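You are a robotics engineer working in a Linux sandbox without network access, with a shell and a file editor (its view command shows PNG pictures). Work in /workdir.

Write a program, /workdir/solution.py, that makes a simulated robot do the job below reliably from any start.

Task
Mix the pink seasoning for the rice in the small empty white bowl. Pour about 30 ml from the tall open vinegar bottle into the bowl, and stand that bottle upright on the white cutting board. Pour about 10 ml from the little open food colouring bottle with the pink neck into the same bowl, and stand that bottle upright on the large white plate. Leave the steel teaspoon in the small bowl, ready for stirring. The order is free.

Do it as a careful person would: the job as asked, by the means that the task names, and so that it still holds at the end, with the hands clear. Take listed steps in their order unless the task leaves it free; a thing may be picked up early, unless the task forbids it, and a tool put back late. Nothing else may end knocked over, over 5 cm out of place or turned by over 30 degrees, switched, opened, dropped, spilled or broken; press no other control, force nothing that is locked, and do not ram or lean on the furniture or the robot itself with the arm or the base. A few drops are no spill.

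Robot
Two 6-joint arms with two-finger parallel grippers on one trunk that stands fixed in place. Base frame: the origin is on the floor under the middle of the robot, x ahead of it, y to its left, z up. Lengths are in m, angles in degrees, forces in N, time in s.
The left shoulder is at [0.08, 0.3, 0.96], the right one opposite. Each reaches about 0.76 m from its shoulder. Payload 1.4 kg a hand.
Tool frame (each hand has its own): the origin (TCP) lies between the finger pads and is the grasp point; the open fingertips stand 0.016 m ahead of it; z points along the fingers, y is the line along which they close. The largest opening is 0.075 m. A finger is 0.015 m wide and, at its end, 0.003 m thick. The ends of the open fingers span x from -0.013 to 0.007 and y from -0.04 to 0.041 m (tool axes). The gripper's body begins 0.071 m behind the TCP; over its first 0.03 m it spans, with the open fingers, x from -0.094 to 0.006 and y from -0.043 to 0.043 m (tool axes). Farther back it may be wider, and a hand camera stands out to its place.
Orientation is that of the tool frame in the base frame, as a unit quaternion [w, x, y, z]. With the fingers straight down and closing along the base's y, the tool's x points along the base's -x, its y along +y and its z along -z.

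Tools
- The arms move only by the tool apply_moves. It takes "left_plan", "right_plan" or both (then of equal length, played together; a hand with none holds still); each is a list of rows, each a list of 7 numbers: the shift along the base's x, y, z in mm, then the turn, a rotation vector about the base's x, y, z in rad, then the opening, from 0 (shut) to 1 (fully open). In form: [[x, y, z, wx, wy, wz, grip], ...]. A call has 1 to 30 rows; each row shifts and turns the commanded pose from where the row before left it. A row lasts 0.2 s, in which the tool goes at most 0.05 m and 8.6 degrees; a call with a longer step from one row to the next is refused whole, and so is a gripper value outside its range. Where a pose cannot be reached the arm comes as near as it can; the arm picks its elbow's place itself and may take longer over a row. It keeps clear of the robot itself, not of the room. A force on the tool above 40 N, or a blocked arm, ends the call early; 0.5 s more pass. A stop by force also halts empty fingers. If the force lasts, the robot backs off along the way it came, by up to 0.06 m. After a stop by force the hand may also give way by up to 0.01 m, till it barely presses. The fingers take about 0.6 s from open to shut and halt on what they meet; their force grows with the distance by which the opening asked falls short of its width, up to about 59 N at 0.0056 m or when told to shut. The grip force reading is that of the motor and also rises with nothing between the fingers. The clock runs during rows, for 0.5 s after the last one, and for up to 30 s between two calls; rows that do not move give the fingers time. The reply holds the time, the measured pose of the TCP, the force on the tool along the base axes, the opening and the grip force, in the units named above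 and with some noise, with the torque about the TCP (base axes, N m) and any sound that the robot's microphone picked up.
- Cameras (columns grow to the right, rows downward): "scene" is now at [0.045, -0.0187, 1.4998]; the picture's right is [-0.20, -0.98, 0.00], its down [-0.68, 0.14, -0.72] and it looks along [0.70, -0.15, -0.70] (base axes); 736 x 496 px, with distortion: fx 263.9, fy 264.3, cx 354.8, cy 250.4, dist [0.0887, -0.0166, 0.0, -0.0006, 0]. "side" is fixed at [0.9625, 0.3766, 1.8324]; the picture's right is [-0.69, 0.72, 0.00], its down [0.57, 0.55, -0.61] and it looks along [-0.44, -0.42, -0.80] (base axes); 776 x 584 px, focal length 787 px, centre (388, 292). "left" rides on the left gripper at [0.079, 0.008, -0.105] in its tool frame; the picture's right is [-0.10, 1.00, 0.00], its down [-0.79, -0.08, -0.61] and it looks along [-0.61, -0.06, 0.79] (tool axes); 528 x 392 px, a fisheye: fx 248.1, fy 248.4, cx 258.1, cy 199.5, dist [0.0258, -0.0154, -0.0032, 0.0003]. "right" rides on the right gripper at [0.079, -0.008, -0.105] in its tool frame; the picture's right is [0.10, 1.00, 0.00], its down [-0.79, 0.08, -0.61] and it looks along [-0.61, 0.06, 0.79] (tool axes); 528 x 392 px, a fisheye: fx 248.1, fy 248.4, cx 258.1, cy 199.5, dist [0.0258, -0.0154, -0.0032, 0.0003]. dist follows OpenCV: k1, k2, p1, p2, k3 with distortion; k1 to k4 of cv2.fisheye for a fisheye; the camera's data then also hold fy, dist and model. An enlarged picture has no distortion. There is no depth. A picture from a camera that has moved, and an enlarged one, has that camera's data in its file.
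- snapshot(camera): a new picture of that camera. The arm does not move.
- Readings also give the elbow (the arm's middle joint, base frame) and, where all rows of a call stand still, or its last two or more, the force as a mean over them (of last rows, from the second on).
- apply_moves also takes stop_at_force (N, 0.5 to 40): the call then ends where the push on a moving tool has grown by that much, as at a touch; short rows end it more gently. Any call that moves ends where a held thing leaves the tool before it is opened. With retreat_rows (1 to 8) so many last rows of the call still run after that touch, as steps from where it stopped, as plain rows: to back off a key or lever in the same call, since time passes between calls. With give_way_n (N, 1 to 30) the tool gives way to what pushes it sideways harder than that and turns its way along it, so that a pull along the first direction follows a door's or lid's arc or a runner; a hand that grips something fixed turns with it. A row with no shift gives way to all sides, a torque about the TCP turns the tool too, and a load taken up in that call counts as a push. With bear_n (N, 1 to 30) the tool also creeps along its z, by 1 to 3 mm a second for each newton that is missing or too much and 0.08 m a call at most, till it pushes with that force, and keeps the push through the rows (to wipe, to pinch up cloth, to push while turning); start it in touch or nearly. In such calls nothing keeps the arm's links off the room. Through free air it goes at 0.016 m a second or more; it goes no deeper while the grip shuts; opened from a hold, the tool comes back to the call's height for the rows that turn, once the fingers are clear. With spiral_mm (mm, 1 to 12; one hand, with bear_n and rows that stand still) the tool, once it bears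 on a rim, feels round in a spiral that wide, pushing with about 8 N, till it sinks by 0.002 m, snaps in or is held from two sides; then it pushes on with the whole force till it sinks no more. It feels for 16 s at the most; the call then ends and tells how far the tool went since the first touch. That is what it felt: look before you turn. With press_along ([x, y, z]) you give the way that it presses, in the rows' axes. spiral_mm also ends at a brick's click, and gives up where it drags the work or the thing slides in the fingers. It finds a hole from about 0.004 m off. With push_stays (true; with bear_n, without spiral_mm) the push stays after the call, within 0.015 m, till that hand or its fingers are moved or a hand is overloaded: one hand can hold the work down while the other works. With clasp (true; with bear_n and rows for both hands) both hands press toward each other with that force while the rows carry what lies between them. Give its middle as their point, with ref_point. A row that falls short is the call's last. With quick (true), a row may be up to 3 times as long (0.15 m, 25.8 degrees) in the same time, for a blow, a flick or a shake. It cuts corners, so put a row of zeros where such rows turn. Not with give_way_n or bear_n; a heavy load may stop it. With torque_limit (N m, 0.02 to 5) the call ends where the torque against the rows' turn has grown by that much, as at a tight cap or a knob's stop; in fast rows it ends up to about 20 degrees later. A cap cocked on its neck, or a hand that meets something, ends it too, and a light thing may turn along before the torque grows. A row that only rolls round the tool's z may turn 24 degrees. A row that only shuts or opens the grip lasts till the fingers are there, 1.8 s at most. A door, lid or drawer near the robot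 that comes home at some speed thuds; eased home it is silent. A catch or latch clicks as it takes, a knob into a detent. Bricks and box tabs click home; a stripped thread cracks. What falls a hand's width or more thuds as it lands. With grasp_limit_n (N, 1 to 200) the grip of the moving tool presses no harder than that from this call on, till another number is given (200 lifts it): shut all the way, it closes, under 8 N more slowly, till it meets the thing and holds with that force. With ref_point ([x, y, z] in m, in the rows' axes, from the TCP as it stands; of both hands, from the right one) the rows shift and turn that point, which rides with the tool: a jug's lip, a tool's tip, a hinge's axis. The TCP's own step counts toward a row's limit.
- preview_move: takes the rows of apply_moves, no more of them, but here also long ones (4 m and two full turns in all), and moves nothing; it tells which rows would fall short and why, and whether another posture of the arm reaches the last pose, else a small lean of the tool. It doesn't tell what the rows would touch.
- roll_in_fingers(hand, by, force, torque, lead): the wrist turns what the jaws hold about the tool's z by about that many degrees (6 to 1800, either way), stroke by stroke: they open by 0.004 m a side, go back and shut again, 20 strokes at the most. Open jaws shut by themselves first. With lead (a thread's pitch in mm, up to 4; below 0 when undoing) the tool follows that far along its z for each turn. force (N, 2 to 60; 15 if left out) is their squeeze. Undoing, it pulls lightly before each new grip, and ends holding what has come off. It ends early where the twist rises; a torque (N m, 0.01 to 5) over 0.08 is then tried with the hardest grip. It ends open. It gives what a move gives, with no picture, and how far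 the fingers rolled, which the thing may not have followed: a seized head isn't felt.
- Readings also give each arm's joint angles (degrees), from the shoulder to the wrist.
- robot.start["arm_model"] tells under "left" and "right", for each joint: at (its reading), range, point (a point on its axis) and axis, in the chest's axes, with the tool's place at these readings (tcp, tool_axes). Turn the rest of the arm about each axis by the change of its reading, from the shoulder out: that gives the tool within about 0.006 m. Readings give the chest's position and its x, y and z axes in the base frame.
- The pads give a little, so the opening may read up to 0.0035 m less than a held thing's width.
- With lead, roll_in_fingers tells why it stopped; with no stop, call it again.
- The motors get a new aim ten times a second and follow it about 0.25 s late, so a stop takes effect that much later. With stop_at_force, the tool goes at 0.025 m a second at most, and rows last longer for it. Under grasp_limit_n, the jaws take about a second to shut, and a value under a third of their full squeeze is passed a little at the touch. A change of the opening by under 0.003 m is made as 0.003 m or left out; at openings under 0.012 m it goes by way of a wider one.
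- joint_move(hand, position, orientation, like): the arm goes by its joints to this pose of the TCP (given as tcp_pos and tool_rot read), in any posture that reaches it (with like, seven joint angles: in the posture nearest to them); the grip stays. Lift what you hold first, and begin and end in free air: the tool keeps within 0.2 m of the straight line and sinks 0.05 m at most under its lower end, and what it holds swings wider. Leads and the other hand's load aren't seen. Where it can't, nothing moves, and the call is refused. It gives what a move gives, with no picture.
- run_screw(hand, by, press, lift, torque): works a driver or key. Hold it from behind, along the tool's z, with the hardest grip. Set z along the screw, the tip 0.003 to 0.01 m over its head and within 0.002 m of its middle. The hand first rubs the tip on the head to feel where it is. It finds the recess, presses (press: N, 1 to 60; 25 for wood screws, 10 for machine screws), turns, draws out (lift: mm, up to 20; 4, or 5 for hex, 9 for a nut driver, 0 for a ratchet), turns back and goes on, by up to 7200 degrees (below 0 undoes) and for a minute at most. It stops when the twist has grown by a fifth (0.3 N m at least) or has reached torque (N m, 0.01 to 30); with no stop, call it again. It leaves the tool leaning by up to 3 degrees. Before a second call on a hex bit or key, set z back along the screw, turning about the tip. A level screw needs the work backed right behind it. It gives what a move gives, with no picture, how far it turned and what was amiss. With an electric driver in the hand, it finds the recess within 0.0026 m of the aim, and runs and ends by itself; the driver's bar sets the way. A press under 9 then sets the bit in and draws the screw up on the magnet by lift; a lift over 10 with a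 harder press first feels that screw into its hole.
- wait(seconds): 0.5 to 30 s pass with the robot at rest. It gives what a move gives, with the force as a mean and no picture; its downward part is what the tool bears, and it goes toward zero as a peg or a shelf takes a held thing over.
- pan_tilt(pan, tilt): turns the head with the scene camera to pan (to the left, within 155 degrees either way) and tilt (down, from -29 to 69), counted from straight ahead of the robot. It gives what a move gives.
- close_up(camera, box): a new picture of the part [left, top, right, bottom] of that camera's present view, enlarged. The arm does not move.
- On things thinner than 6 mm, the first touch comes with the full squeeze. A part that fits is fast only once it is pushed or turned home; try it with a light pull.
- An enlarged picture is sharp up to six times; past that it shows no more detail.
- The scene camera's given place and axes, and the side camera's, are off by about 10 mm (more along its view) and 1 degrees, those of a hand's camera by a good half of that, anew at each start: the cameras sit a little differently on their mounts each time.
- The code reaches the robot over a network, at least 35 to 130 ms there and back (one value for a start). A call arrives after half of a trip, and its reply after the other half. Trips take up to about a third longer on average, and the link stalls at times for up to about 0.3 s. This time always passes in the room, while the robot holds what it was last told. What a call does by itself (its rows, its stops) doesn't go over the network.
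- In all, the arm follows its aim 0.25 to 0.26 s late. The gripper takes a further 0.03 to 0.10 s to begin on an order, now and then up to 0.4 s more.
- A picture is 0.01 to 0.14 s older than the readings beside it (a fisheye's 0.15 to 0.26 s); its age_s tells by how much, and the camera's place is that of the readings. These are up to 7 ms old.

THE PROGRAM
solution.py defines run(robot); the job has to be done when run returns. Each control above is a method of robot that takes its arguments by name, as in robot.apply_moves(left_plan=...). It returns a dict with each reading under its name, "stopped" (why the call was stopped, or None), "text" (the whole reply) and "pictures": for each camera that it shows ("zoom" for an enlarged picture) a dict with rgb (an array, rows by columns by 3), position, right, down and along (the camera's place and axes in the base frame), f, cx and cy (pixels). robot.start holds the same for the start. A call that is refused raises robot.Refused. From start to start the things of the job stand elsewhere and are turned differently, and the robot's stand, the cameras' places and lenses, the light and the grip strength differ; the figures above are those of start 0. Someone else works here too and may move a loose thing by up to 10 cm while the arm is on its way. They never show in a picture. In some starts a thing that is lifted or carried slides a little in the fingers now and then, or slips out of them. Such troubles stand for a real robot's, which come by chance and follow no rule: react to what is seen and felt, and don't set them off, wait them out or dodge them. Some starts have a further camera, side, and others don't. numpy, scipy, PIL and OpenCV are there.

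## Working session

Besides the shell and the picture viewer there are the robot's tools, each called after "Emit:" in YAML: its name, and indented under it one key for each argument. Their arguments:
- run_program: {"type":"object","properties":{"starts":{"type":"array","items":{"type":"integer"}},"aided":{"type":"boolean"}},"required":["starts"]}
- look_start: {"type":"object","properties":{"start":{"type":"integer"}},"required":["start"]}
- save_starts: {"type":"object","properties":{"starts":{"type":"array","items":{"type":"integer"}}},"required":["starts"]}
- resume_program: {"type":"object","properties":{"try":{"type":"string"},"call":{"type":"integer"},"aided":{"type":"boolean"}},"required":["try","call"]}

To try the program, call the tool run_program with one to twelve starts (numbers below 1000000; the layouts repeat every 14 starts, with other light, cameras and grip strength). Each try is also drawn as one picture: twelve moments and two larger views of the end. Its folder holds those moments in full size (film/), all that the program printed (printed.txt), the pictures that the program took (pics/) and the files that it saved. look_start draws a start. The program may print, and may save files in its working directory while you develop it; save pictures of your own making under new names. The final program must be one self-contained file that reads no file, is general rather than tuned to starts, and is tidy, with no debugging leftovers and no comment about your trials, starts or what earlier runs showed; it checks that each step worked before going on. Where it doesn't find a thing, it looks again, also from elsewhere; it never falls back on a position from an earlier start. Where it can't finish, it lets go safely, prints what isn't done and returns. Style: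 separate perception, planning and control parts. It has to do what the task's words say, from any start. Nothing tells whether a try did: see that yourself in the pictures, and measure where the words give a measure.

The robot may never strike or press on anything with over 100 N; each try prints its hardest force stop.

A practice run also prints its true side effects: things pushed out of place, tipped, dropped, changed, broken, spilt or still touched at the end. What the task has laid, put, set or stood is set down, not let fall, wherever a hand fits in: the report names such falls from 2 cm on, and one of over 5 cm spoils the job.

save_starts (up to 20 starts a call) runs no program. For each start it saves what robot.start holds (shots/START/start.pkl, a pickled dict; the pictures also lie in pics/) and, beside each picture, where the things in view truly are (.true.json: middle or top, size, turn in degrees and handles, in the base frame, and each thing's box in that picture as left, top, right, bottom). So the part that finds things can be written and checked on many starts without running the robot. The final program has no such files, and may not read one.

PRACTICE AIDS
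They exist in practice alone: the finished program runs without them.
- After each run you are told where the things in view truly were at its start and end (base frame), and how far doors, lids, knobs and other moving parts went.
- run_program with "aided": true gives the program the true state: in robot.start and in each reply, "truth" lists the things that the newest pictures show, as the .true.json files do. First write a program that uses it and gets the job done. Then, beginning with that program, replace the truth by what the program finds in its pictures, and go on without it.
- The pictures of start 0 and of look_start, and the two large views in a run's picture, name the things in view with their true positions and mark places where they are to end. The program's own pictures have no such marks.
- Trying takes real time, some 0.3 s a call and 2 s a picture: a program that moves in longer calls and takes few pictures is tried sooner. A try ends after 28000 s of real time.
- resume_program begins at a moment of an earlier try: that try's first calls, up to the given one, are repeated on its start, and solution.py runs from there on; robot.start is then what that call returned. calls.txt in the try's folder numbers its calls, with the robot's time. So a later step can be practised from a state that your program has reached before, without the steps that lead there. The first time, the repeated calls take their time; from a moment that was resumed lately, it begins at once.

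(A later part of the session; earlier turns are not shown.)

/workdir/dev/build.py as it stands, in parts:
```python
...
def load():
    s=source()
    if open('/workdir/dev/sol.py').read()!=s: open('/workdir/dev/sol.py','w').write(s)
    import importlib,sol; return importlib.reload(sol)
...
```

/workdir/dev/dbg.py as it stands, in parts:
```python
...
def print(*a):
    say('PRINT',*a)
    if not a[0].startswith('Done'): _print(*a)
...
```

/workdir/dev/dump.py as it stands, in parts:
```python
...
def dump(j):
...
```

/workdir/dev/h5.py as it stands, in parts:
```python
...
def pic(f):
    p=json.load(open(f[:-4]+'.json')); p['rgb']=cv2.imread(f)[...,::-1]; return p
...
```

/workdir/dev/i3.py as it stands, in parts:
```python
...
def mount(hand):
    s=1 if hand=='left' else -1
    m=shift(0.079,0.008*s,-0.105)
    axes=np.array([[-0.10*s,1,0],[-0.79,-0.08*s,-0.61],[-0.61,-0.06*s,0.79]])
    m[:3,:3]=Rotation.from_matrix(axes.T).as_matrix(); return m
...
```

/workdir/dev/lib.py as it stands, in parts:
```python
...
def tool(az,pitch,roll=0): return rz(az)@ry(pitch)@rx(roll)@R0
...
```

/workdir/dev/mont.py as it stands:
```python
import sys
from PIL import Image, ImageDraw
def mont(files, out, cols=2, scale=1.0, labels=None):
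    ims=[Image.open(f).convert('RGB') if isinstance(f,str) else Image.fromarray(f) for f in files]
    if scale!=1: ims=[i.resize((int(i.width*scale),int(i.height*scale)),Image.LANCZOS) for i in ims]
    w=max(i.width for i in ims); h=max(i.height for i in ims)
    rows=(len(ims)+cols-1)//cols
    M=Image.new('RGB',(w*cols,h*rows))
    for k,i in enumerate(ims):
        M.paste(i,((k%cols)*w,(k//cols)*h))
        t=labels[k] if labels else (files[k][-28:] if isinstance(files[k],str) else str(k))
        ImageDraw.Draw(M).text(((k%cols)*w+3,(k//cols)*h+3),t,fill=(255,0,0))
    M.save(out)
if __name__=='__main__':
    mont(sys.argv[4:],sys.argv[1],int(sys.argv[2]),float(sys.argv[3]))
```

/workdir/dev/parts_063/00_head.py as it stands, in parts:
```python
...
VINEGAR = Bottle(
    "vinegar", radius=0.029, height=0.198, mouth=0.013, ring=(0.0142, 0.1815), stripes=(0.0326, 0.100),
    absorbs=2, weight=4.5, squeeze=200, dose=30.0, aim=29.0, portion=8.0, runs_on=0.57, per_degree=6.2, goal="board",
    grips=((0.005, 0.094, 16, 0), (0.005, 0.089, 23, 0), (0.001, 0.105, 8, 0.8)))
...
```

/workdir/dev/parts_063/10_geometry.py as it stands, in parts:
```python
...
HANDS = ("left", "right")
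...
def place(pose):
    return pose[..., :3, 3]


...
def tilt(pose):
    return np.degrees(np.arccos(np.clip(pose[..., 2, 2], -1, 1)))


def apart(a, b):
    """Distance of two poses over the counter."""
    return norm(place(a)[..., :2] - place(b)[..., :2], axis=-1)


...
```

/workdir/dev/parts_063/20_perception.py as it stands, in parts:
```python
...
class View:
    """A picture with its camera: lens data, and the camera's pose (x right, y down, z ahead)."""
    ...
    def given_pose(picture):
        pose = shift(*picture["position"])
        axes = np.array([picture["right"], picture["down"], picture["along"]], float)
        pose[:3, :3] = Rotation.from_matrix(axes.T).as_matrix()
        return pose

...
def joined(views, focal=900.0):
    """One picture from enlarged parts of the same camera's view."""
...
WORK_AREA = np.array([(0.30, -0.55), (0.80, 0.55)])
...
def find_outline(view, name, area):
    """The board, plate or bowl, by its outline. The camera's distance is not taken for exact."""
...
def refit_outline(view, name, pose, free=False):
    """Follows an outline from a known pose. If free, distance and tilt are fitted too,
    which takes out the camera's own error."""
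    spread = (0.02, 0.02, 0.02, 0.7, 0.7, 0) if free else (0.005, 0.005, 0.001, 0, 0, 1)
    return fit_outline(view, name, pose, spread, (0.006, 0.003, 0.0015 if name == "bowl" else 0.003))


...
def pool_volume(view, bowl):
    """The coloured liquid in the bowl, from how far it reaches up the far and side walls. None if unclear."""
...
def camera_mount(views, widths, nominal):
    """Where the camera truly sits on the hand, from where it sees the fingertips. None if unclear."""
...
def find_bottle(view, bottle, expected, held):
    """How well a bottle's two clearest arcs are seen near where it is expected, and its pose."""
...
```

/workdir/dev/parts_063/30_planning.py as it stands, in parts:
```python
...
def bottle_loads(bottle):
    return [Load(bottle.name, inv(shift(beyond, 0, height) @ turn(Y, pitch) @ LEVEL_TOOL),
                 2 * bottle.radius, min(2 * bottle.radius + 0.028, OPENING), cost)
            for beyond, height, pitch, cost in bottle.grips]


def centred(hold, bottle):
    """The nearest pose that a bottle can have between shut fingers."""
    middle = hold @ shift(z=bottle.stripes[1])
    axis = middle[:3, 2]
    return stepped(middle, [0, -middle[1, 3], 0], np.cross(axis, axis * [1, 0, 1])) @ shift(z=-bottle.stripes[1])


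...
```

```bash
cd /workdir/dev; sed -n 340,660p parts/20_perception.py
```

```text
    glitter /= np.clip(5 * np.median(glitter[plan.searched]), 0.015, 0.04)
    score, pose = plan.best_match(np.where(bare, np.tanh(glitter), 0.35), spoon_parts(), turns)
    return score, pose @ shift(-SPOON_LENGTH / 2)


def refit_outline(view, name, pose, free=False):
    """Follows an outline from a known pose. If free, distance and tilt are fitted too,
    which takes out the camera's own error."""
    spread = (0.02, 0.02, 0.02, 0.7, 0.7, 0) if free else (0.005, 0.005, 0.001, 0, 0, 1)
    return fit_outline(view, name, pose, spread, (0.006, 0.003, 0.0015 if name == "bowl" else 0.003))


def pool_covered(view, bowl, volume):
    """The part of the dark pool's middle in which something bright is seen."""
    shore = np.interp(volume, *BOWL_SCALE.T[::-1])
    level, green = np.interp(shore, *BOWL_INSIDE.T) + 0.003, view.rgb[..., 1]
    x, y = grid(*[np.arange(-shore, shore, 0.001)] * 2)
    points = place(shift(x, y, level))[np.hypot(x, y) < shore - 0.0055]
    eye = carry(inv(bowl), place(view.pose)[None])[0]
    at_rim = points + (eye - points) * (BOWL_RIM - level) / (eye[2] - level)
    in_sight = points[norm(at_rim[:, :2], axis=-1) < BOWL_RADIUS - 0.008]
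    wall = np.median(view.sample(green, carry(bowl, circle(*BOWL_INSIDE[-1], ROUND))))
    return (view.sample(green, carry(bowl, in_sight)) > 0.45 * wall).mean()


def pool_volume(view, bowl):
    """The coloured liquid in the bowl, from how far it reaches up the far and side walls. None if unclear."""
    angles = heading(place(bowl) - place(view.pose)) + np.arange(-110, 111, 4)
    radii = np.arange(0.008, BOWL_INSIDE[-1, 0], 0.0001)
    walls = circle(radii, np.interp(radii, *BOWL_INSIDE.T), angles[:, None])
    green = gaussian_filter1d(view.sample(view.rgb[..., 1], carry(bowl, walls)), 2, axis=1)
    profile = np.median(green, 0) / np.percentile(green, 85)
    if profile[:40].mean() > 0.5:
        return 0.0
    near = np.abs(radii - radii[np.argmax(profile > 0.5)]) < 0.004
    shores = []
    for line in green[:, near]:
        steepest = (line[10:] - line[:-10]).argmax() + 5
        darkest = line[:steepest].argmin()
        dry = line[steepest:steepest + 30].max()
        shores.append(radii[near][darkest + np.argmax(line[darkest:] > 0.9 * line[darkest] + 0.1 * dry)])
    across = circle(1, 0, angles)[:, :2]

    def misses(values):
        return np.median(shores) + 0.01 * values[0] + 0.0005 * across @ values[1:] - shores

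    values = robust_fit(misses, np.zeros(3), 0.001, 0.0015)
    if profile.max() < 0.5 or (np.abs(misses(values)) < 0.001).mean() < 0.4:
        return None
    return np.interp(np.median(shores) + 0.01 * values[0], *BOWL_SCALE.T)


# ---- the things, as a hand camera sees them; poses are in the tool frame ----

PALM_EDGE = -0.057  # the palm cuts off the view where it crosses the tool's z axis behind this


def fingertips(views):
    """Pixels of both fingertips in each of two pictures that differ only in the opening."""
    first, second = (blurred(brightness(view), 1) for view in views)
    change = first - second - np.median(first - second)
    tips = []
    for darker in (-change, change):
        mask = (darker > 0.3 * np.percentile(darker, 98)).astype(np.uint8)
        mask = cv2.morphologyEx(mask, cv2.MORPH_OPEN, np.ones((3, 3), np.uint8))
        _, labels, stats, _ = cv2.connectedComponentsWithStats(mask)
        parts = sorted((top, k) for k, (_, top, _, _, size) in enumerate(stats) if k and size > mask.size / 300)
        tips += sorted((np.nonzero(labels[top:top + 5] == k)[1].mean(), top) for top, k in parts[:2])
    return np.array(tips, float)


def camera_mount(views, widths, nominal):
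    """Where the camera truly sits on the hand, from where it sees the fingertips. None if unclear."""
    seen = fingertips(views)
    tips = np.array([(0.006, side * (width / 2 + 0.0017), 0.0155) for width in widths for side in (-1, 1)])
    spread = np.array([0.007, 0.007, 0.007, 0.7, 0.7, 0.7])
    if seen.shape != (4, 2):
        return None

    def misses(values):
        return (View(views[0].picture, nudged(nominal, values * spread)).pixels(tips) - seen).ravel()

    values = robust_fit(misses, np.zeros(6), 1.0, 100)
    return nudged(nominal, values * spread) if np.abs(misses(values)).max() < 3 and norm(values) < 5 else None


def fingers_in(view, opening):
    """Where in the picture the fingers are."""
    mask = np.zeros(view.rgb.shape[:2], np.uint8)
    x, out, z = np.array([(0.008, -0.002, 0.018), (0.008, 0.006, 0.018), (0.008, -0.002, -0.05),
                          (0.008, 0.03, -0.05), (-0.09, -0.002, -0.05), (-0.05, -0.002, -0.03)]).T
    for side in (1, -1):
        pixels = view.pixels(place(shift(x, side * (opening / 2 + out), z)))
        cv2.fillConvexPoly(mask, cv2.convexHull(pixels.astype(np.int32)), 1)
    return cv2.dilate(mask, np.ones((int(0.04 * view.focal[0]) | 1,) * 2, np.uint8))


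def bottle_lines(bottle, eye, pose):
    """Arcs of the label's two stripes and the neck ring, and the stripes' ends at the outline.

    They are given about the middle of the upper stripe, which is near where the bottle is gripped.
    Where the palm hides the near side of the ring, its far side is taken.
    """
    local = carry(inv(pose), eye[None])[0]
    low, ring = np.subtract((bottle.stripes[0], bottle.ring[1]), bottle.stripes[1])
    span = np.degrees(np.arccos(min(bottle.radius / norm(local[:2]), 0.9))) * np.array([-1, 1])
    facing = heading(local) + np.linspace(*(0.85 * span), 24)
    sight = place(pose @ shift(*circle(bottle.ring[0], ring, heading(local)))) - eye
    behind_palm = sight[0] < 0 and eye[2] - sight[2] * eye[0] / sight[0] < PALM_EDGE
    arcs = [Lines.arcs(bottle.radius, z, facing, 0.003, 0.03) for z in (low, 0)]
    arcs.append(Lines.arcs(bottle.ring[0], ring, facing + 180 * behind_palm, 0.003, 0.03))
    ends = [Lines(circle(bottle.radius - 0.0014, z, heading(local) + span), np.array([(0, 0, 1), (0, 0, -1)]))
            for z in (low, 0)]
    return arcs + 4 * ends


def find_bottle(view, bottle, expected, held):
    """How well a bottle's two clearest arcs are seen near where it is expected, and its pose."""
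    expected, eye = expected @ shift(z=bottle.stripes[1]), place(view.pose)
    per_mm = 0.001 * view.focal[0] / norm(place(expected) - eye)
    colour = blurred(tint(view, bottle.absorbs), 0.5 * per_mm)
    thin = cv2.morphologyEx(colour, cv2.MORPH_TOPHAT, np.ones((int(9 * per_mm) | 1,) * 2, np.uint8))
    evidence = blurred(np.tanh(np.maximum(thin - 0.02, 0) / 0.08), 0.8 * per_mm)
    if held:
        x, z, pitch = grid(np.arange(-0.021, 0.022, 0.003), np.arange(-0.05, 0.051, 0.002), np.arange(-36, 37, 2))
        changes, spread = shift(x, 0, z) @ turn(Y, pitch), (0.012, 0.003, 0.03, 2, 15, 0)
    else:
        x, y, z, roll = grid(np.arange(-0.056, 0.057, 0.008), np.arange(-0.06, 0.061, 0.004),
                             np.arange(-0.044, 0.045, 0.002), (-4, 0, 4))
        changes, spread = shift(x, y, z) @ turn(X, roll), (0.03, 0.03, 0.03, 3, 3, 0)
    score = np.exp(-(norm(place(changes), axis=-1) / 0.1) ** 2 - (tilt(changes) / 80) ** 2)
    for lines, floor in zip(bottle_lines(bottle, eye, expected), (0.1, 0.1, 0.4)):
        on, over, under = (carry(expected @ changes, lines.points[1::3] + (0, 0, up)) for up in (0, 0.004, -0.004))
        line = view.sample(evidence, on) - np.maximum(view.sample(evidence, over), view.sample(evidence, under))
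        score *= floor + np.where(view.shows(view.pixels(on)), np.maximum(line, 0), 0.15).mean(-1)
    fits, ends = [], place(shift(z=np.array([-0.4, 0.4]) * bottle.height))
    for _ in range(8):
        start = changes[score.argmax()]
        score[norm(carry(changes, ends) - carry(start, ends), axis=-1).max(-1) < 0.008] = 0
        pose, seen = fit_lines(view, [colour], lambda pose: bottle_lines(bottle, eye, pose), expected @ start, spread,
                               (0.004, 0.003, 0.002, 0.0015), expected)
        arcs = np.mean(seen[:3], 1)
        unlikely = 0 if held else (tilt(inv(expected) @ pose) / 12) ** 2
        fits.append((arcs.sum() + np.median(arcs) + 0.5 * np.mean(seen[3:]) - unlikely, np.median(arcs), pose))
    _, seen, pose = best_of(fits)
    return seen, pose @ shift(z=-bottle.stripes[1])


# ---- the cameras ----

CLEAR = {"board": 0.72, "plate": 0.7, "bowl": 0.6, "vinegar": 0.4, "colouring": 0.34,
         "pink cap": 0.36, "yellow cap": 0.36, "spoon": 0.45}  # scores from which a thing counts as seen
HEAD_POSES = ((0, 48), (16, 52), (-16, 52), (0, 42))


class Scene:
    """Where the things are, as the scene camera sees them."""

    def __init__(self, link):
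        self.link = link
        self.things = {}
        self.offsets = {}    # from this camera's places to each hand's
        self.sightings = {}  # what a hand's camera has found and this one has yet to confirm
        self.scoop = None    # where a hand's camera has seen the spoon's scoop, which this one may mistake
        self.wide = self.exact_bowl = None

    def turn_head(self, pan, down):
        self.link.call("pan_tilt", pan=pan, tilt=down)
        self.wide, self.exact_bowl = View(self.link.snapshot("scene")), None

    def offset(self, hand):
        """A hand that has not looked for itself yet goes by what the other has found."""
        return self.offsets.get(hand, next(iter(self.offsets.values()), np.eye(4)))

    def for_hand(self, hand):
        return {name: self.offset(hand) @ pose for name, pose in self.things.items()}

    def agree(self, hand, name, pose):
        """Takes in that a hand's camera finds the thing at this pose.

        Well off its expected place it may have been moved, so this camera has to see it as well.
        """
        self.sightings[name] = hand, pose
        known = middle_of(name, self.things[name])
        if apart(middle_of(name, pose), self.offset(hand) @ known) > 0.015:
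            score, now = self.find(self.overview(), name, area_round(known, 0.04))
            if score < CLEAR[name] or apart(middle_of(name, now), known) > 0.008:
                raise Setback(f"the {name} is not quite where it was expected")
        self.match_sighting(name)

    def match_sighting(self, name):
        if name in self.sightings:
            hand, pose = self.sightings.pop(name)
            self.offsets[hand] = shift(*place(middle_of(name, pose) - middle_of(name, self.things[name]))[:2])

    def support(self, pose):
        """What a bottle at this place stands on, and at which height."""
        if apart(pose, self.things["plate"]) < PLATE_FLAT:
            return "plate", COUNTER + PLATE_TOP
        if on_board(self.things["board"], place(pose)[None], 0.02)[0]:
            return "board", COUNTER + BOARD_TOP
        return "counter", COUNTER

    def on_goal(self, bottle):
        return self.support(self.things[bottle.name])[0] == bottle.goal

    def enlarge(self, points):
        return View(self.link.close_up("scene", self.wide.box_round(points)))

    def overview(self):
        halves = [[(0.31, a, COUNTER), (0.31, b, COUNTER), (0.96, a, COUNTER), (0.96, b, COUNTER),
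                   (0.90, b, COUNTER + 0.21)] for a, b in ((0.52, -0.02), (0.02, -0.52))]
        return joined([self.enlarge(np.array(corners)) for corners in halves])

    def find(self, view, name, area):
        area = area + [(0, 0), (FARTHER.get(name, 0), 0)]
        if name in OUTLINES:
            return find_outline(view, name, area)
        if name in BOTTLES:
            pose = find_ring(view, BOTTLES[name], area, COUNTER)[1]
            foot = self.support(pose)[1] if {"plate", "board"} <= self.things.keys() else COUNTER
            return find_ring(view, BOTTLES[name], area_round(pose, 0.02), foot)
        over = ("bowl", *BOTTLES) if name in CAPS else CLEAR.keys() - {"spoon"}
        hidden = covered(view, {other: self.things[other] for other in over if other in self.things})
        if name in CAPS:
            return find_cap(view, CAPS[name], area, hidden)
        score, pose = find_spoon(view, area, hidden)
        mistaken = self.scoop is not None and apart(end_for_end(pose), self.scoop) < 0.05
        return score, end_for_end(pose) if mistaken else pose

    def update(self, view, names, area=WORK_AREA):
        """Finds the named things anew. Gives those that are not seen."""
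        unseen = []
        for name in names:
            score, pose = self.find(view, name, area)
            if score > CLEAR[name]:
                self.things[name] = pose
                self.match_sighting(name)
            else:
                unseen.append(name)
        return unseen

    def view_of(self, name):
        size = norm(OUTLINES[name].points[:, :2], axis=1).max() + 0.025
        return self.enlarge(carry(self.things[name], circle(size, np.array([[0], [0.06]]), ROUND)))

    def check_unmoved(self, name):
        """Makes sure that the board, plate or bowl is still in its place; a part of it may be hidden."""
        view = self.view_of(name)
        seen, pose = refit_outline(view, name, self.things[name], free=True)
        if seen < 0.35 or apart(on_counter(view, name, pose), self.things[name]) > 0.012:
            raise Setback(f"the {name} is not seen where it was")

    def bowl_in_full_view(self):
        view = self.view_of("bowl")
        seen, self.exact_bowl = refit_outline(view, "bowl", self.things["bowl"], free=True)
        if seen < CLEAR["bowl"]:
            raise Setback("the bowl is not in clear view")
        return view

    def pool(self):
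        """How much liquid is in the bowl, which has been seen in full view and must not have moved."""
        view = self.view_of("bowl")
        seen, bowl = refit_outline(view, "bowl", self.exact_bowl)
        if seen < 0.3 or apart(bowl, self.exact_bowl) > 0.005:
            raise Setback("the bowl is not seen where it was")
        return pool_volume(view, bowl)

    def spoon_in_bowl(self, volume):
        view = self.bowl_in_full_view()
        return 0.04 < pool_covered(view, self.exact_bowl, volume) < 0.8


class HandCamera:
    """The camera on an arm's hand."""

    def __init__(self, link, arm):
        self.link, self.arm = link, arm
        picture = link.snapshot(arm.hand)
        self.wide = View(picture, inv(arm.reading()) @ View.given_pose(picture))

    def look(self, points=None):
        """A view in the tool frame: enlarged round the points, if they fill only a part of it."""
        box = None if points is None else self.wide.box_round(points)
        if box is None or box[3] - box[1] > 290:
            return View(self.link.snapshot(self.arm.hand), self.wide.pose)
        return View(self.link.close_up(self.arm.hand, box), self.wide.pose)

    def look_at_fingertips(self):
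        return self.look(place(shift(*grid((-0.03, 0.03), (-0.065, 0.065), (-0.01, 0.03)))))

    def calibrate(self, views, widths):
        mount = camera_mount(views, widths, self.wide.pose)
        self.wide.pose = self.wide.pose if mount is None else mount
        return mount is not None

    def room_view(self, points=None):
        """A view in the base frame, and where the fingers are in it."""
        view = self.look(None if points is None else carry(inv(self.arm.pose()), points))
        return View(view.picture, self.arm.pose() @ view.pose), fingers_in(view, self.arm.width())

    def bottle(self, bottle, expected, held, margin=0.02):
        """The bottle's pose in the tool frame."""
        for extra in (margin, margin + 0.018):
            side = bottle.radius + extra
            frame = place(shift(0, *grid((-side, side), (bottle.stripes[0] - extra, bottle.ring[1] + extra))))
            seen, pose = find_bottle(self.look(carry(expected, frame)), bottle, expected, held)
            if seen > 0.55:
                return pose
        raise Setback(f"the {self.arm.hand} hand's camera does not find the {bottle.name} bottle")

    def spoon(self, expected):
        """The pose of the spoon on the counter, in the base frame. None if it is not clearly seen."""
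        around = place(shift(*grid((-0.04, SPOON_LENGTH + 0.05), (-0.06, 0.06))))
        view, hidden = self.room_view(carry(expected, around))
        area, turns = area_round(middle_of("spoon", expected), 0.045), heading(expected[:3, 0]) + np.arange(-18, 19, 2)
        other_score, other_way = find_spoon(view, area, hidden, turns + 180)
        score, pose = best_of([find_spoon(view, area, hidden, turns), (other_score - 0.1, other_way)])
        return pose if score > 0.38 else None
```

```bash
cd /workdir/dev; cat m5.py; cat j8.py; cat h5.py; cat dbg.py | head -80; ls /workdir; ls /workdir/tries | tail -5
```

```text
import sys
from i3 import *
d=glob.glob(f'../runs/{sys.argv[1]}_start{sys.argv[2]}')[0]+'/pics/'
hand=sys.argv[3]; m0=mount(hand)
m=camera_mount([View(pic(d+f'{k:03d}_zoom.png'),m0) for k in ((20,24) if hand=='right' else (11,15))],[0.075,0.03],m0)
hold=bottle_loads(VINEGAR)[0].hold; first=True
for f in sorted(glob.glob(d+f'*_{hand}.png')):
    k=int(f.split('/')[-1][:3])
    if k<int(sys.argv[4]): continue
    p=pic(f); v=View(p,m); tool=View.given_pose(p)@inv(m0)
    seen,h=find_bottle(v,VINEGAR,hold,True); h=centred(h,VINEGAR); sl=slip_between(hold,h)
    up=seen>0.55 and (first or sl[0]>0.003 or sl[1]>1.2)
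    if up: hold=h; first=False
    print(k,round(seen,2),'pitch',round(tilt(h)-90,2),place(inv(h)).round(4),'UPD' if up else '','tool',place(tool).round(3),'tilt',round(tilt(tool@hold),2))
import sys,glob,os,json
from h5 import *
from mont import mont
d=glob.glob(f'../runs/{sys.argv[1]}_start{sys.argv[2]}')[0]+'/pics/'
fs=sorted(glob.glob(d+'*_zoom.png'),key=lambda f:int(os.path.basename(f).split('_')[0]))
ov=joined([View(pic(d+f'{k:03d}_zoom.png')) for k in (27,28)])
s,b=find_outline(ov,'bowl',WORK_AREA)
s,b0=refit_outline(View(pic(d+'029_zoom.png')),'bowl',b,free=True)
o=[]
for f in fs:
    p=pic(f)
    if p['position'][2]<1.4 or p['f']<1500: continue
    v=View(p)
    if not v.shows(v.pixels(place(b0))): continue
    s,b=refit_outline(v,'bowl',b0); vol=pool_volume(v,b)
    o.append(f"{os.path.basename(f)[:3]}:{s:.2f}/{apart(b,b0)*1000:.0f}mm/{'-' if vol is None else round(vol,1)}")
print(*o)
import sys,json,glob,cv2,numpy as np
sys.path.insert(0,'/workdir'); from solution import *
def pic(f):
    p=json.load(open(f[:-4]+'.json')); p['rgb']=cv2.imread(f)[...,::-1]; return p
if __name__=='__main__':
  d='../runs/042_start252/pics/'; ims=[]
  for a in (231,236,240,244,248):
    v=joined([View(pic(d+f'{k}_zoom.png')) for k in (a,a+1)])
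    s,p=find_ring(v,VINEGAR,WORK_AREA,COUNTER); s2,p2=find_ring(v,VINEGAR,area_round(shift(.762,-.089),.04),COUNTER+.011)
    print(a,round(s,2),place(p).round(3),round(s2,2),place(p2).round(3))
    c=v.pixels(np.array([.762,-.089,1.03])).astype(int)
    ims.append(cv2.resize(v.rgb[max(c[1]-90,0):c[1]+110,c[0]-50:c[0]+50][...,::-1].astype(np.uint8),(300,600),interpolation=cv2.INTER_CUBIC))
  r=cv2.imread(d+'251_right.png'); cv2.imwrite('../view/a.png',np.hstack(ims+[cv2.resize(r,(808,600))]))
# ---- debugging layer ----
import pickle, io, sys as _sys, traceback
NAMES={'vinegar':'rice vinegar bottle','colouring':'food colouring bottle','bowl':'small rice bowl','spoon':'teaspoon'}
_LOG=[]; _TXT=[]; _T={}; _J=[]
def say(*a): _TXT.append('%.0f '%_J[0].link.readings['time']+' '.join(str(x) for x in a) if _J else str(a))
def _tru(n):
    t=_T.get(NAMES.get(n)); return t and (t['centre'],t['tilt'])
_call=Link.call
def call(s,name,**a):
    r=_call(s,name,**a)
    for t in r.get('truth',[]): _T[t['name']+('_top' if 'top' in t else '')]=t
    if 'out of reach' in r.get('text',''): say('REACH',r['text'].split('out of reach')[1][:130].replace(chr(10),' '))
    if r.get('stopped'): say('STOPPED',r['stopped'])
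    if r.get('pictures') and name in('snapshot','close_up'):
        f=_sys._getframe(1); st=[]
        while f and len(st)<6: st.append(f.f_code.co_name); f=f.f_back
        p=dict(list(r['pictures'].values())[0]); p['rgb']=cv2.imencode('.png',np.asarray(p['rgb']))[1]
        _LOG.append(dict(name=name,stack=st,args=a,state={k:v for k,v in s.readings.items() if k not in('pictures','text','arm_model','truth')},T=dict(_T),pic=p,n=_N[0]))
    _N[0]+=1
    return r
_N=[0]; Link.call=call
def _wrap(owner,name,show):
    f=getattr(owner,name) if owner else globals()[name]
    def g(*a,**k):
        r=f(*a,**k)
        try:
            o=show(r,*a,**k)
            if o is not None: say(f'[{_N[0]} p{len(_LOG)-1}]',name,o)
        except Exception as e: say('dbg',name,repr(e))
        return r
    g.__name__=name
    if owner: setattr(owner,name,g)
    else: globals()[name]=g
def _d(a,b):
    m,w=step_between(np.eye(4),inv(a)@b); return f'{(m*1000).round(0)} {np.degrees(w).round(1)}'
def _fb(r,view,bottle,expected,held):
    _LOG[-1].update(mount=view.pose,expected=expected,held=held,B=bottle.name,res=r); g=shift(z=bottle.stripes[1])
    return f'{bottle.name[:3]} {held} {r[0]:.2f} {_d(expected@g,r[1]@g)} {_tru(bottle.name)}'
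_wrap(None,'find_bottle',_fb)
def _fs(r,view,area,hidden,turns=None):
    _LOG[-1].update(pose=view.pose,res=r); return f'{r[0]:.2f} {place(r[1]@shift(.07)).round(3)} {heading(r[1][:3,0]):.0f} {_tru("spoon")}'
_wrap(None,'find_spoon',_fs)
def _pv(r,view,bowl): _LOG[-1].update(bowl=bowl,res=r); return f'{r}'
_wrap(None,'pool_volume',_pv)
_wrap(None,'refit_outline',lambda r,v,n,p,free=False:f'{n} {r[0]:.2f} {_d(p,r[1])}')
_wrap(Planner,'spoon_lookouts',lambda r,p,l,c:f'{[place(x@l.hold).round(3) for x in r]}')
_wrap(None,'pool_covered',lambda r,*a:f'{r:.2f}')
_wrap(None,'camera_mount',lambda r,v,w,n:r is not None and _d(n,r))
_wrap(None,'plan_errand',lambda r,*a,**k:f'{r.hand} {r.cost:.2f} {r.pours} {place(inv(r.load.hold)).round(3)}')
_wrap(Scene,'update',lambda r,s,v,names,*a:f'unseen {r} '+' '.join(f'{n[:3]}{place(s.things[n])[:2].round(3)}' for n in names if n in s.things))
_wrap(Scene,'agree',lambda r,s,h,n,p:f'{h} {(place(s.offsets[h])*1000).round(0)} rise {_J[0].arms[h].rise*1000:.0f} skew {_d(np.eye(4),_J[0].arms[h].skew)}')
_wrap(Arm,'lower_to_touch',lambda r,a,g:f'{r} {((place(a.pose())-place(g))*1000).round(0)}')
_wrap(Planner,'pour',lambda r,*a:f'{r[0]:.2f} toward {r[1].toward} twist {r[1].twist} above {r[1].above} aside {r[1].aside}' if _sys._getframe(2).f_code.co_name=='dose' else None)
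_wrap(Planner,'take_spoon',lambda r,p:f'{p.hand} {r[0]:.2f} {r[1] and (place(inv(r[1].hold)).round(3),r[1].opening)}')
_wrap(Job,'check_hold',lambda r,*a:f'{r} secure {a[1].load.secure} {place(inv(a[1].load.hold)).round(3)} {tilt(a[1].load.hold)-90:.1f}' if r or not a[1].load.secure else None)
for _n in('pick','put','take_spoon','lay_spoon'): _wrap(Job,_n,lambda r,j,*a,**k:f"w {[round(x.width(),4) for x in j.arms.values()]}")
_PUL=[]
def _trim(r,a):
    _PUL.append(tilt(a.pose()@a.load.hold)); return f"tilt aim {tilt(a.aim@a.load.hold):.2f} read {_PUL[-1]:.2f} err {((place(a.pose())-place(a.aim))*1000).round(0)} F {a.link.readings[a.hand+'_force']}"
_wrap(Arm,'trim',_trim)
_DOS={}
def _adv(r,d,h,g):
    _DOS.setdefault(d.bottle.name[:3],[]).append(f'{_PUL[-1]:.1f}:{d.poured:.1f}' if abs(d.poured)>.6 else '.')
    return f'{d.poured:.1f} next {d.angles[h]:.2f}'
_wrap(Dosing,'advance',_adv)
_res=Arm.go_on_from_here
def resume(a):
    say('RESUME','aim-pose',_d(a.aim,a.pose()),'aimq',joints_for(a.hand,a.aim)[0].round(0),a.link.readings[a.hand+'_joint angles'],'w',a.width(),a.weight,place(a.pose()).round(3)); _res(a)
Arm.go_on_from_here=resume
_print=print
def print(*a):
    say('PRINT',*a)
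    if not a[0].startswith('Done'): _print(*a)
def run(robot):
    np.set_printoptions(precision=4,suppress=True)
    for t in robot.start.get('truth',[]): _T[t['name']+('_top' if 'top' in t else '')]=t
    j=Job(robot); _J.append(j)
    try: j.run()
    except Exception: say(traceback.format_exc()); raise
    finally:
dev
pics
runs
shots
solution.py
start0
viewls: cannot access '/workdir/tries': No such file or directory
```

```bash
cd /workdir/dev; python3 m5.py 063 324 right 100; python3 j8.py 063 324; ls ../runs/063_start324; cat ../runs/063_start324/printed.txt; grep -n "" ../runs/063_start324/calls.txt | sed -n 150,330p | cut -c1-150
```

```text
146 0.92 pitch 16.43 [0.0038 0.     0.0956] UPD tool [ 0.573 -0.224  0.997] tilt 1.67
152 0.92 pitch 16.53 [0.0049 0.     0.0967]  tool [ 0.577 -0.224  1.039] tilt 2.59
159 0.92 pitch 17.6 [ 0.0066 -0.      0.0963]  tool [ 0.56  -0.106  1.014] tilt 57.79
164 0.96 pitch 17.55 [ 0.0066 -0.      0.0963]  tool [ 0.562 -0.105  1.015] tilt 58.82
168 0.96 pitch 19.31 [ 0.0073 -0.      0.0963] UPD tool [ 0.562 -0.105  1.017] tilt 56.4
173 0.96 pitch 21.95 [ 0.0083 -0.      0.0961] UPD tool [ 0.563 -0.104  1.014] tilt 55.9
177 1.0 pitch 22.07 [ 0.0083 -0.      0.096 ]  tool [ 0.564 -0.104  1.006] tilt 58.08
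182 0.96 pitch 26.28 [ 0.0093 -0.      0.0961] UPD tool [ 0.564 -0.105  1.007] tilt 54.66
186 0.96 pitch 26.19 [ 0.0093 -0.      0.0962]  tool [ 0.564 -0.103  1.012] tilt 57.98
193 0.96 pitch 24.27 [ 0.014  -0.      0.0971] UPD tool [ 0.565 -0.103  1.015] tilt 59.73
197 0.96 pitch 24.32 [ 0.014  -0.      0.0971]  tool [ 0.568 -0.101  1.011] tilt 58.07
202 0.96 pitch 23.93 [ 0.0138 -0.      0.0972]  tool [ 0.568 -0.101  1.01 ] tilt 58.14
206 0.96 pitch 24.34 [ 0.014  -0.      0.0971]  tool [ 0.568 -0.101  1.014] tilt 58.01
213 0.96 pitch 24.15 [ 0.0139 -0.      0.0971]  tool [ 0.57  -0.1    1.016] tilt 58.03
220 1.0 pitch 21.2 [ 0.0198 -0.      0.099 ] UPD tool [ 0.567 -0.1    1.016] tilt 60.59
225 0.92 pitch 21.12 [ 0.0198 -0.      0.099 ]  tool [ 0.709 -0.088  1.043] tilt 2.61
229 0.96 pitch 20.76 [ 0.0198 -0.      0.099 ]  tool [ 0.715 -0.087  1.013] tilt 3.0
029:0.98/0mm/0.0 031:0.98/0mm/0.0 058:0.98/0mm/0.0 061:0.91/0mm/0.0 068:0.89/0mm/0.0 073:0.86/0mm/0.0 078:0.90/0mm/0.0 083:0.87/0mm/2.5 085:0.89/0mm/2.6 090:0.91/0mm/7.6 092:0.92/0mm/7.5 097:0.91/0mm/7.6 102:0.89/0mm/9.7 104:0.89/0mm/9.7 123:0.98/0mm/9.2 124:0.98/0mm/9.1 127:0.98/0mm/9.1 129:0.98/0mm/9.2 131:0.98/0mm/9.2 153:0.98/0mm/9.2 156:0.98/0mm/9.3 163:0.93/0mm/9.3 167:0.95/0mm/9.3 172:0.94/0mm/9.3 176:0.92/0mm/9.3 181:0.91/0mm/9.3 185:0.91/0mm/9.3 190:0.92/0mm/22.0 192:0.94/0mm/21.7 196:0.93/0mm/21.8 201:0.90/0mm/21.7 205:0.93/0mm/22.0 210:0.92/0mm/30.7 212:0.93/0mm/30.4 216:0.93/0mm/55.6 219:0.93/0mm/55.7 236:0.97/0mm/55.0 237:0.97/0mm/54.6 240:0.98/0mm/55.4 270:0.80/0mm/54.7 280:0.98/0mm/57.3
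calls.txt
film
film.png
pics
printed.txt
solution.py
Done: 9.1 of 10 ml colouring poured
Done: colouring bottle on the plate
NOT done: 46.1 of 30 ml vinegar poured
Done: vinegar bottle on the board
Done: spoon in the bowl
150:150 231.4 s close_up
151:151 231.6 s snapshot
152:152 236.4 s apply_moves
153:153 239.0 s apply_moves
154:154 239.1 s close_up
155:155 239.2 s snapshot
156:156 244.1 s apply_moves
157:157 246.7 s apply_moves
158:158 246.8 s close_up
159:159 246.9 s snapshot
160:160 252.2 s apply_moves
161:161 255.0 s apply_moves
162:162 255.0 s close_up
163:163 257.1 s wait
164:164 257.2 s close_up
165:165 257.3 s snapshot
166:166 262.5 s apply_moves
167:167 265.1 s apply_moves
168:168 265.1 s close_up
169:169 265.2 s snapshot
170:170 270.3 s apply_moves
171:171 273.1 s apply_moves
172:172 273.2 s close_up
173:173 273.3 s snapshot
174:174 278.4 s apply_moves
175:175 281.2 s apply_moves
176:176 281.3 s close_up
177:177 281.4 s snapshot
178:178 286.8 s apply_moves
179:179 289.5 s apply_moves
180:180 289.6 s close_up
181:181 291.7 s wait
182:182 291.8 s close_up
183:183 291.9 s snapshot
184:184 297.2 s apply_moves
185:185 300.0 s apply_moves
186:186 300.1 s close_up
187:187 302.2 s wait
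188:188 302.3 s close_up
189:189 302.4 s snapshot
190:190 308.3 s apply_moves
191:191 309.3 s apply_moves
192:192 310.2 s apply_moves
193:193 310.3 s close_up
194:194 310.4 s snapshot
195:195 313.1 s apply_moves
196:196 314.1 s apply_moves
197:197 315.8 s apply_moves
198:198 316.1 s snapshot
199:199 317.8 s apply_moves
200:200 320.0 s apply_moves
201:201 324.9 s apply_moves
202:202 324.9 s close_up
203:203 325.0 s close_up
204:204 331.5 s close_up
205:205 331.6 s close_up
206:206 331.7 s close_up
207:207 331.8 s close_up
208:208 338.0 s close_up
209:209 338.1 s close_up
210:210 338.2 s close_up
211:211 346.2 s apply_moves
212:212 352.6 s apply_moves
213:213 353.4 s apply_moves
214:214 354.4 s apply_moves
215:215 355.4 s apply_moves
216:216 355.5 s close_up
217:217 355.9 s close_up
218:218 356.0 s close_up
219:219 358.7 s apply_moves
220:220 359.6 s apply_moves
221:221 361.6 s apply_moves
222:222 362.6 s apply_moves
223:223 364.6 s apply_moves
224:224 365.6 s apply_moves
225:225 365.7 s close_up
226:226 367.9 s apply_moves
227:227 368.9 s apply_moves
228:228 370.9 s apply_moves
229:229 371.9 s apply_moves
230:230 373.2 s apply_moves
231:231 374.3 s wait
232:232 377.1 s apply_moves
233:233 382.6 s apply_moves
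234:234 383.6 s apply_moves
235:235 383.6 s close_up
236:236 385.0 s apply_moves
237:237 386.0 s apply_moves
238:238 387.6 s apply_moves
239:239 388.8 s apply_moves
240:240 391.4 s apply_moves
241:241 397.1 s apply_moves
242:242 397.1 s close_up
243:243 397.2 s close_up
244:244 403.5 s close_up
```

```bash
cd /workdir/dev; ls ../runs/063_start324/pics | grep png | sed -n 140,230p | tr '\n' ' '; ls ../runs/063_start324/film
```

```text
00_0s.png
01_17s.png
02_38s.png
03_56s.png
04_89s.png
05_117s.png
06_152s.png
07_182s.png
08_236s.png
09_287s.png
10_356s.png
11_404s.png
```

View /workdir/runs/063_start324/film.png

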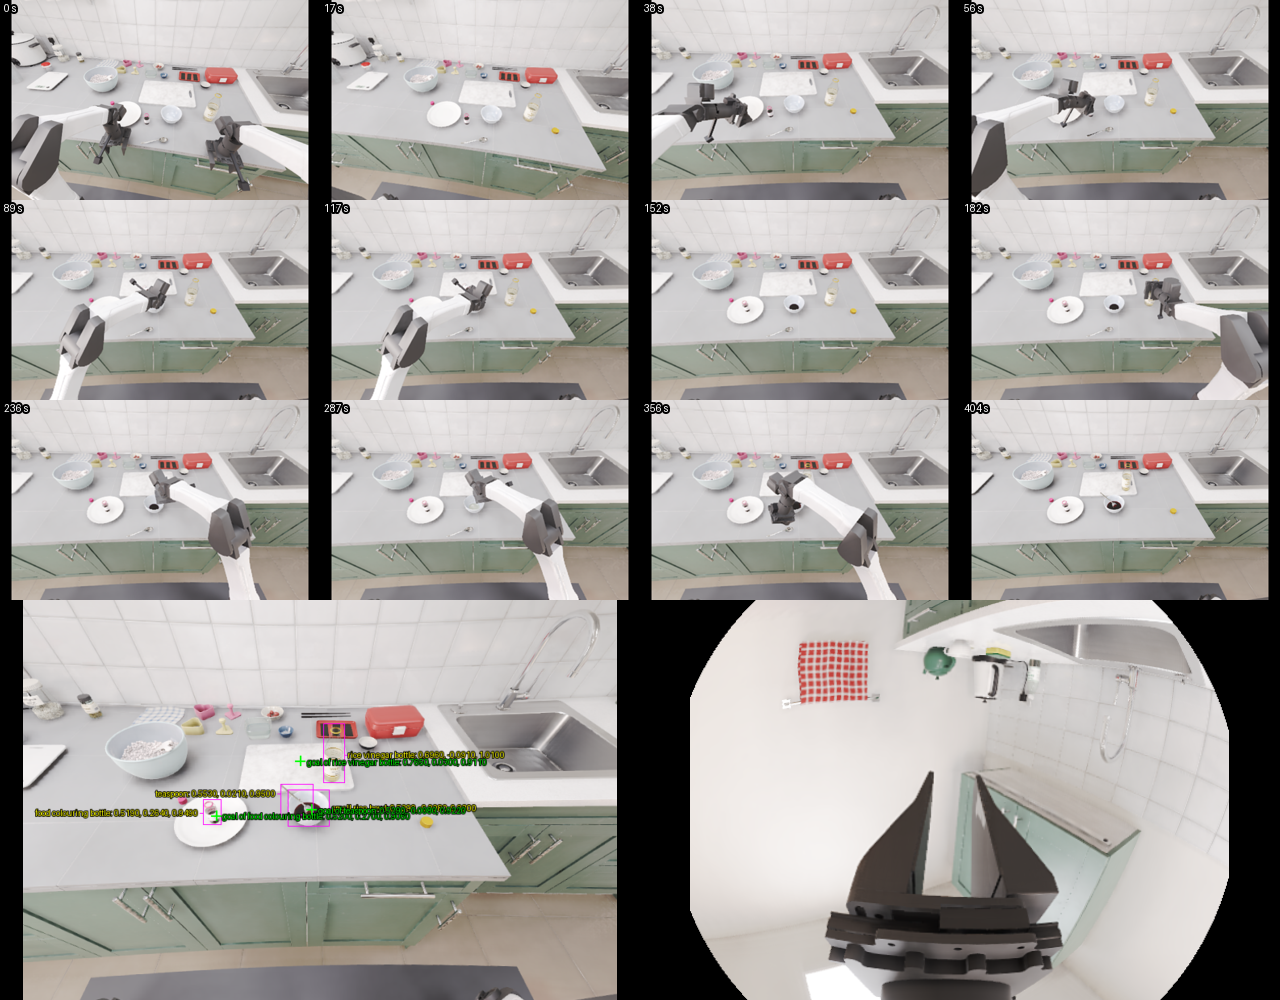

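```bash
cd /workdir/dev; cat i3.py | head -30; cat m1.py; ls ../runs | sed 's/_start.*//' | uniq -c | tr '\n' ' '; nproc; grep -l "check_hold" ../runs/*/dbg.txt | wc -l
```

```text
import sys,json,glob,cv2,numpy as np
from h5 import *
from mont import mont
def mount(hand):
    s=1 if hand=='left' else -1
    m=shift(0.079,0.008*s,-0.105)
    axes=np.array([[-0.10*s,1,0],[-0.79,-0.08*s,-0.61],[-0.61,-0.06*s,0.79]])
    m[:3,:3]=Rotation.from_matrix(axes.T).as_matrix(); return m
def draw(v,bottle,h,S=1.5):
    im=np.ascontiguousarray(cv2.resize(v.rgb.astype(np.uint8),None,fx=S,fy=S,interpolation=cv2.INTER_CUBIC))
    mid=h@shift(z=bottle.stripes[1])
    for L in bottle_lines(bottle,place(v.pose),mid)[:5]:
        for p in v.pixels(carry(mid,L.points)): cv2.circle(im,tuple(((p+.5)*S-.5).round().astype(int).tolist()),2,(0,255,0),-1)
    for r,z in (bottle.ring,(bottle.radius,0.002),(bottle.mouth,bottle.height)):
        for p in v.pixels(carry(h,circle(r,z,np.arange(0,360,8.)))): cv2.circle(im,tuple(((p+.5)*S-.5).round().astype(int).tolist()),1,(0,120,255),-1)
    return im
if __name__=='__main__':
    d='../runs/052_start287/pics/'
    m=mount('right')
    m=camera_mount([View(pic(d+f'{k:03d}_zoom.png'),m) for k in (20,24)],[0.075,0.03],m)
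    hold=bottle_loads(COLOURING)[0].hold
    ims=[];lab=[]
    for k in (49,56,65,70,75,80,85,90,97,104,109,114,119,124,129,133,140):
        v=View(pic(d+f'{k:03d}_zoom.png'),m)
        seen,h=find_bottle(v,COLOURING,hold,True); h=centred(h,COLOURING); sl=slip_between(hold,h)
        if sl[0]>0.003 or sl[1]>1.2: hold=h
        if k in (56,65,97,129,133,140):
            im=draw(v,COLOURING,h,1.6); ims.append(im[:,150:750]); lab.append(f'{k} {tilt(h)-90:.1f}')
    mont(ims,'../view/a.png',3,1.0,lab)
import glob,re,numpy as np
C=[];V=[]
for d in sorted(glob.glob('../runs/0[456]*_start*/')):
    if d[8:11] not in ('042','043','051','052','054','055','056','062'): continue
    t=open(d+'printed.txt').read()
    c=re.findall(r'Done: ([\d.]+) of 10',t); v=re.findall(r'Done: ([\d.]+) of 30',t)
    C+=map(float,c); V+=map(float,v)
print(np.sort(C)); print(np.sort(V)); print(np.mean(C),np.std(C),np.mean(V),np.std(V))
      1 002       1 003       1 004       2 005       1 006       1 007       1 008       1 009       1 010       1 011       2 012      12 013       2 014       1 015       1 016       1 017       1 018      12 019      12 020      12 024       4 025       1 026      12 027      12 028       1 029      12 030       1 031       2 032      12 033      12 034       3 035       2 036      12 037      12 038      12 039      12 040       3 041      12 042      12 043       1 044       3 045       1 046       1 047       1 048       1 049       1 050      12 051      12 052       1 053       2 054      12 055       2 056       1 057       1 058       1 059       1 060       1 061      12 062      12 063 2
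120
```

```bash
cd /workdir/dev; grep -c "check_hold" ../runs/*/dbg.txt | awk -F: '$2>0' | sed 's#../runs/##; s#/dbg.txt##' | tr '\n' ' '; echo; for f in ../runs/0[345]*/dbg.txt; do n=$(awk '/find_bottle vin True/{v=1} /find_bottle col/{v=0} v&&/check_hold/{c++} END{print c+0}' $f); [ $n -gt 1 ] && echo $f $n; done
```

```text
019_start0:2 019_start1:1 019_start10:7 019_start11:14 019_start12:2 019_start2:36 019_start5:5 019_start6:4 019_start7:1 019_start8:11 019_start9:5 020_start20:10 020_start21:6 020_start25:10 020_start26:1 020_start27:13 020_start28:3 020_start29:10 020_start30:4 020_start31:1 024_start133:10 024_start136:12 024_start138:5 024_start33:4 024_start34:7 024_start36:5 024_start37:4 024_start39:5 024_start41:5 024_start44:3 024_start45:7 025_start33:2 025_start34:6 025_start39:8 025_start41:7 027_start200:10 027_start201:9 027_start202:2 027_start203:3 027_start204:8 027_start205:7 027_start206:6 027_start207:3 027_start209:14 027_start210:2 027_start211:1 028_start212:1 028_start214:1 028_start215:1 028_start216:1 028_start220:1 028_start223:1 029_start220:6 030_start212:10 030_start213:16 030_start214:3 030_start215:8 030_start216:10 030_start217:4 030_start218:10 030_start219:1 030_start221:3 030_start222:1 030_start223:17 031_start217:9 032_start219:2 035_start221:2 035_start232:2 035_start247:3 037_start227:2 037_start228:19 037_start229:3 037_start230:3 037_start231:5 037_start234:1 037_start236:1 037_start239:15 037_start240:3 037_start247:5 038_start200:11 038_start201:28 038_start202:23 038_start203:1 038_start204:20 038_start205:6 038_start206:15 038_start207:1 038_start208:1 038_start209:12 038_start210:2 038_start211:7 039_start212:6 039_start213:23 039_start215:3 039_start216:6 039_start217:7 039_start218:8 039_start219:7 039_start220:10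 039_start221:2 039_start223:18 040_start136:2 040_start20:7 040_start200:8 040_start201:4 040_start213:3 040_start218:3 040_start223:4 040_start233:2 040_start237:8 040_start241:10 040_start244:4 040_start25:5 041_start1:8 041_start10:14 041_start4:6 045_start262:4 045_start271:6 049_start271:5 050_start271:9 
../runs/030_start212/dbg.txt 7
../runs/030_start213/dbg.txt 15
../runs/030_start215/dbg.txt 5
../runs/030_start216/dbg.txt 8
../runs/030_start217/dbg.txt 3
../runs/030_start218/dbg.txt 10
../runs/030_start223/dbg.txt 10
../runs/031_start217/dbg.txt 7
../runs/035_start247/dbg.txt 3
../runs/037_start228/dbg.txt 14
../runs/037_start229/dbg.txt 2
../runs/037_start230/dbg.txt 2
../runs/037_start231/dbg.txt 2
../runs/037_start239/dbg.txt 12
../runs/037_start240/dbg.txt 3
../runs/037_start247/dbg.txt 5
../runs/038_start200/dbg.txt 5
../runs/038_start201/dbg.txt 23
../runs/038_start202/dbg.txt 10
../runs/038_start204/dbg.txt 12
../runs/038_start205/dbg.txt 6
../runs/038_start206/dbg.txt 11
../runs/038_start209/dbg.txt 11
../runs/038_start211/dbg.txt 6
../runs/039_start212/dbg.txt 3
../runs/039_start213/dbg.txt 23
../runs/039_start216/dbg.txt 4
../runs/039_start217/dbg.txt 6
../runs/039_start218/dbg.txt 8
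../runs/039_start219/dbg.txt 6
../runs/039_start220/dbg.txt 4
../runs/039_start221/dbg.txt 2
../runs/039_start223/dbg.txt 11
../runs/040_start136/dbg.txt 2
../runs/040_start20/dbg.txt 4
../runs/040_start200/dbg.txt 7
../runs/040_start201/dbg.txt 4
../runs/040_start218/dbg.txt 3
../runs/040_start223/dbg.txt 4
../runs/040_start237/dbg.txt 2
../runs/040_start241/dbg.txt 7
../runs/040_start244/dbg.txt 3
../runs/040_start25/dbg.txt 3
../runs/041_start1/dbg.txt 3
../runs/041_start10/dbg.txt 10
../runs/041_start4/dbg.txt 3
../runs/045_start262/dbg.txt 2
../runs/045_start271/dbg.txt 3
../runs/049_start271/dbg.txt 5
../runs/050_start271/dbg.txt 9
```

```bash
cd /workdir/dev; cat > n1.py <<'E'
import sys,os,pickle
os.environ['OMP_NUM_THREADS']='1'; os.environ['OPENBLAS_NUM_THREADS']='1'
from i3 import *
cv2.setNumThreads(1)
from multiprocessing import Pool as P
def one(d):
    d=d+'/pics/'
    fs=sorted(glob.glob(d+'*.png'),key=lambda f:int(os.path.basename(f).split('_')[0]))
    try:
        ov=joined([View(pic(d+f'{k:03d}_zoom.png')) for k in (27,28)])
        s,b=find_outline(ov,'bowl',WORK_AREA)
        s,b0=refit_outline(View(pic(d+'029_zoom.png')),'bowl',b,free=True)
        ms={h:camera_mount([View(pic(d+f'{k:03d}_zoom.png'),mount(h)) for k in ((20,24) if h=='right' else (11,15))],[0.075,0.03],mount(h)) for h in HANDS}
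    except Exception as e: return d,repr(e)
    out=[]; hold=bottle_loads(VINEGAR)[0].hold; vol=None; lastz=None
    for f in fs:
        k=int(os.path.basename(f).split('_')[0]); kind=f[:-4].split('_')[-1]
        if k<40: continue
        if kind=='zoom':
            j=json.load(open(f[:-4]+'.json'))
            if j['position'][2]>1.4 and j['f']>1500: lastz=f
        elif kind in HANDS:
            j=json.load(open(f[:-4]+'.json')); tool=View.given_pose(j)@inv(mount(kind))
            if not 45<tilt(tool@bottle_loads(VINEGAR)[0].hold)<85 or ms[kind] is None or not lastz: continue
            if apart(tool,b0)>0.2: continue
            v=View(pic(f),ms[kind]); seen,h=find_bottle(v,VINEGAR,hold,True); h=centred(h,VINEGAR)
            if seen<.55: continue
            hold=h
            z=View(pic(lastz)); s,b=refit_outline(z,'bowl',b0); vol=pool_volume(z,b)
            out.append((k,kind,tilt(h)-90,*place(inv(h))[[0,2]],vol,tilt(tool@h),(tool[:3,1])[2]))
    return d,out
if __name__=='__main__':
    ds=sum((sorted(glob.glob(f'../runs/{r}_start*')) for r in ('063','062','055','052','051')),[])
    res=[]
    with P(2) as p:
        for r in p.imap(one,ds):
            res.append(r); pickle.dump(res,open('n1.pkl','wb'))
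E
timeout 560 python3 n1.py; python3 -c "
import pickle;print(len(pickle.load(open('n1.pkl','rb'))))"
```

```text
60
```

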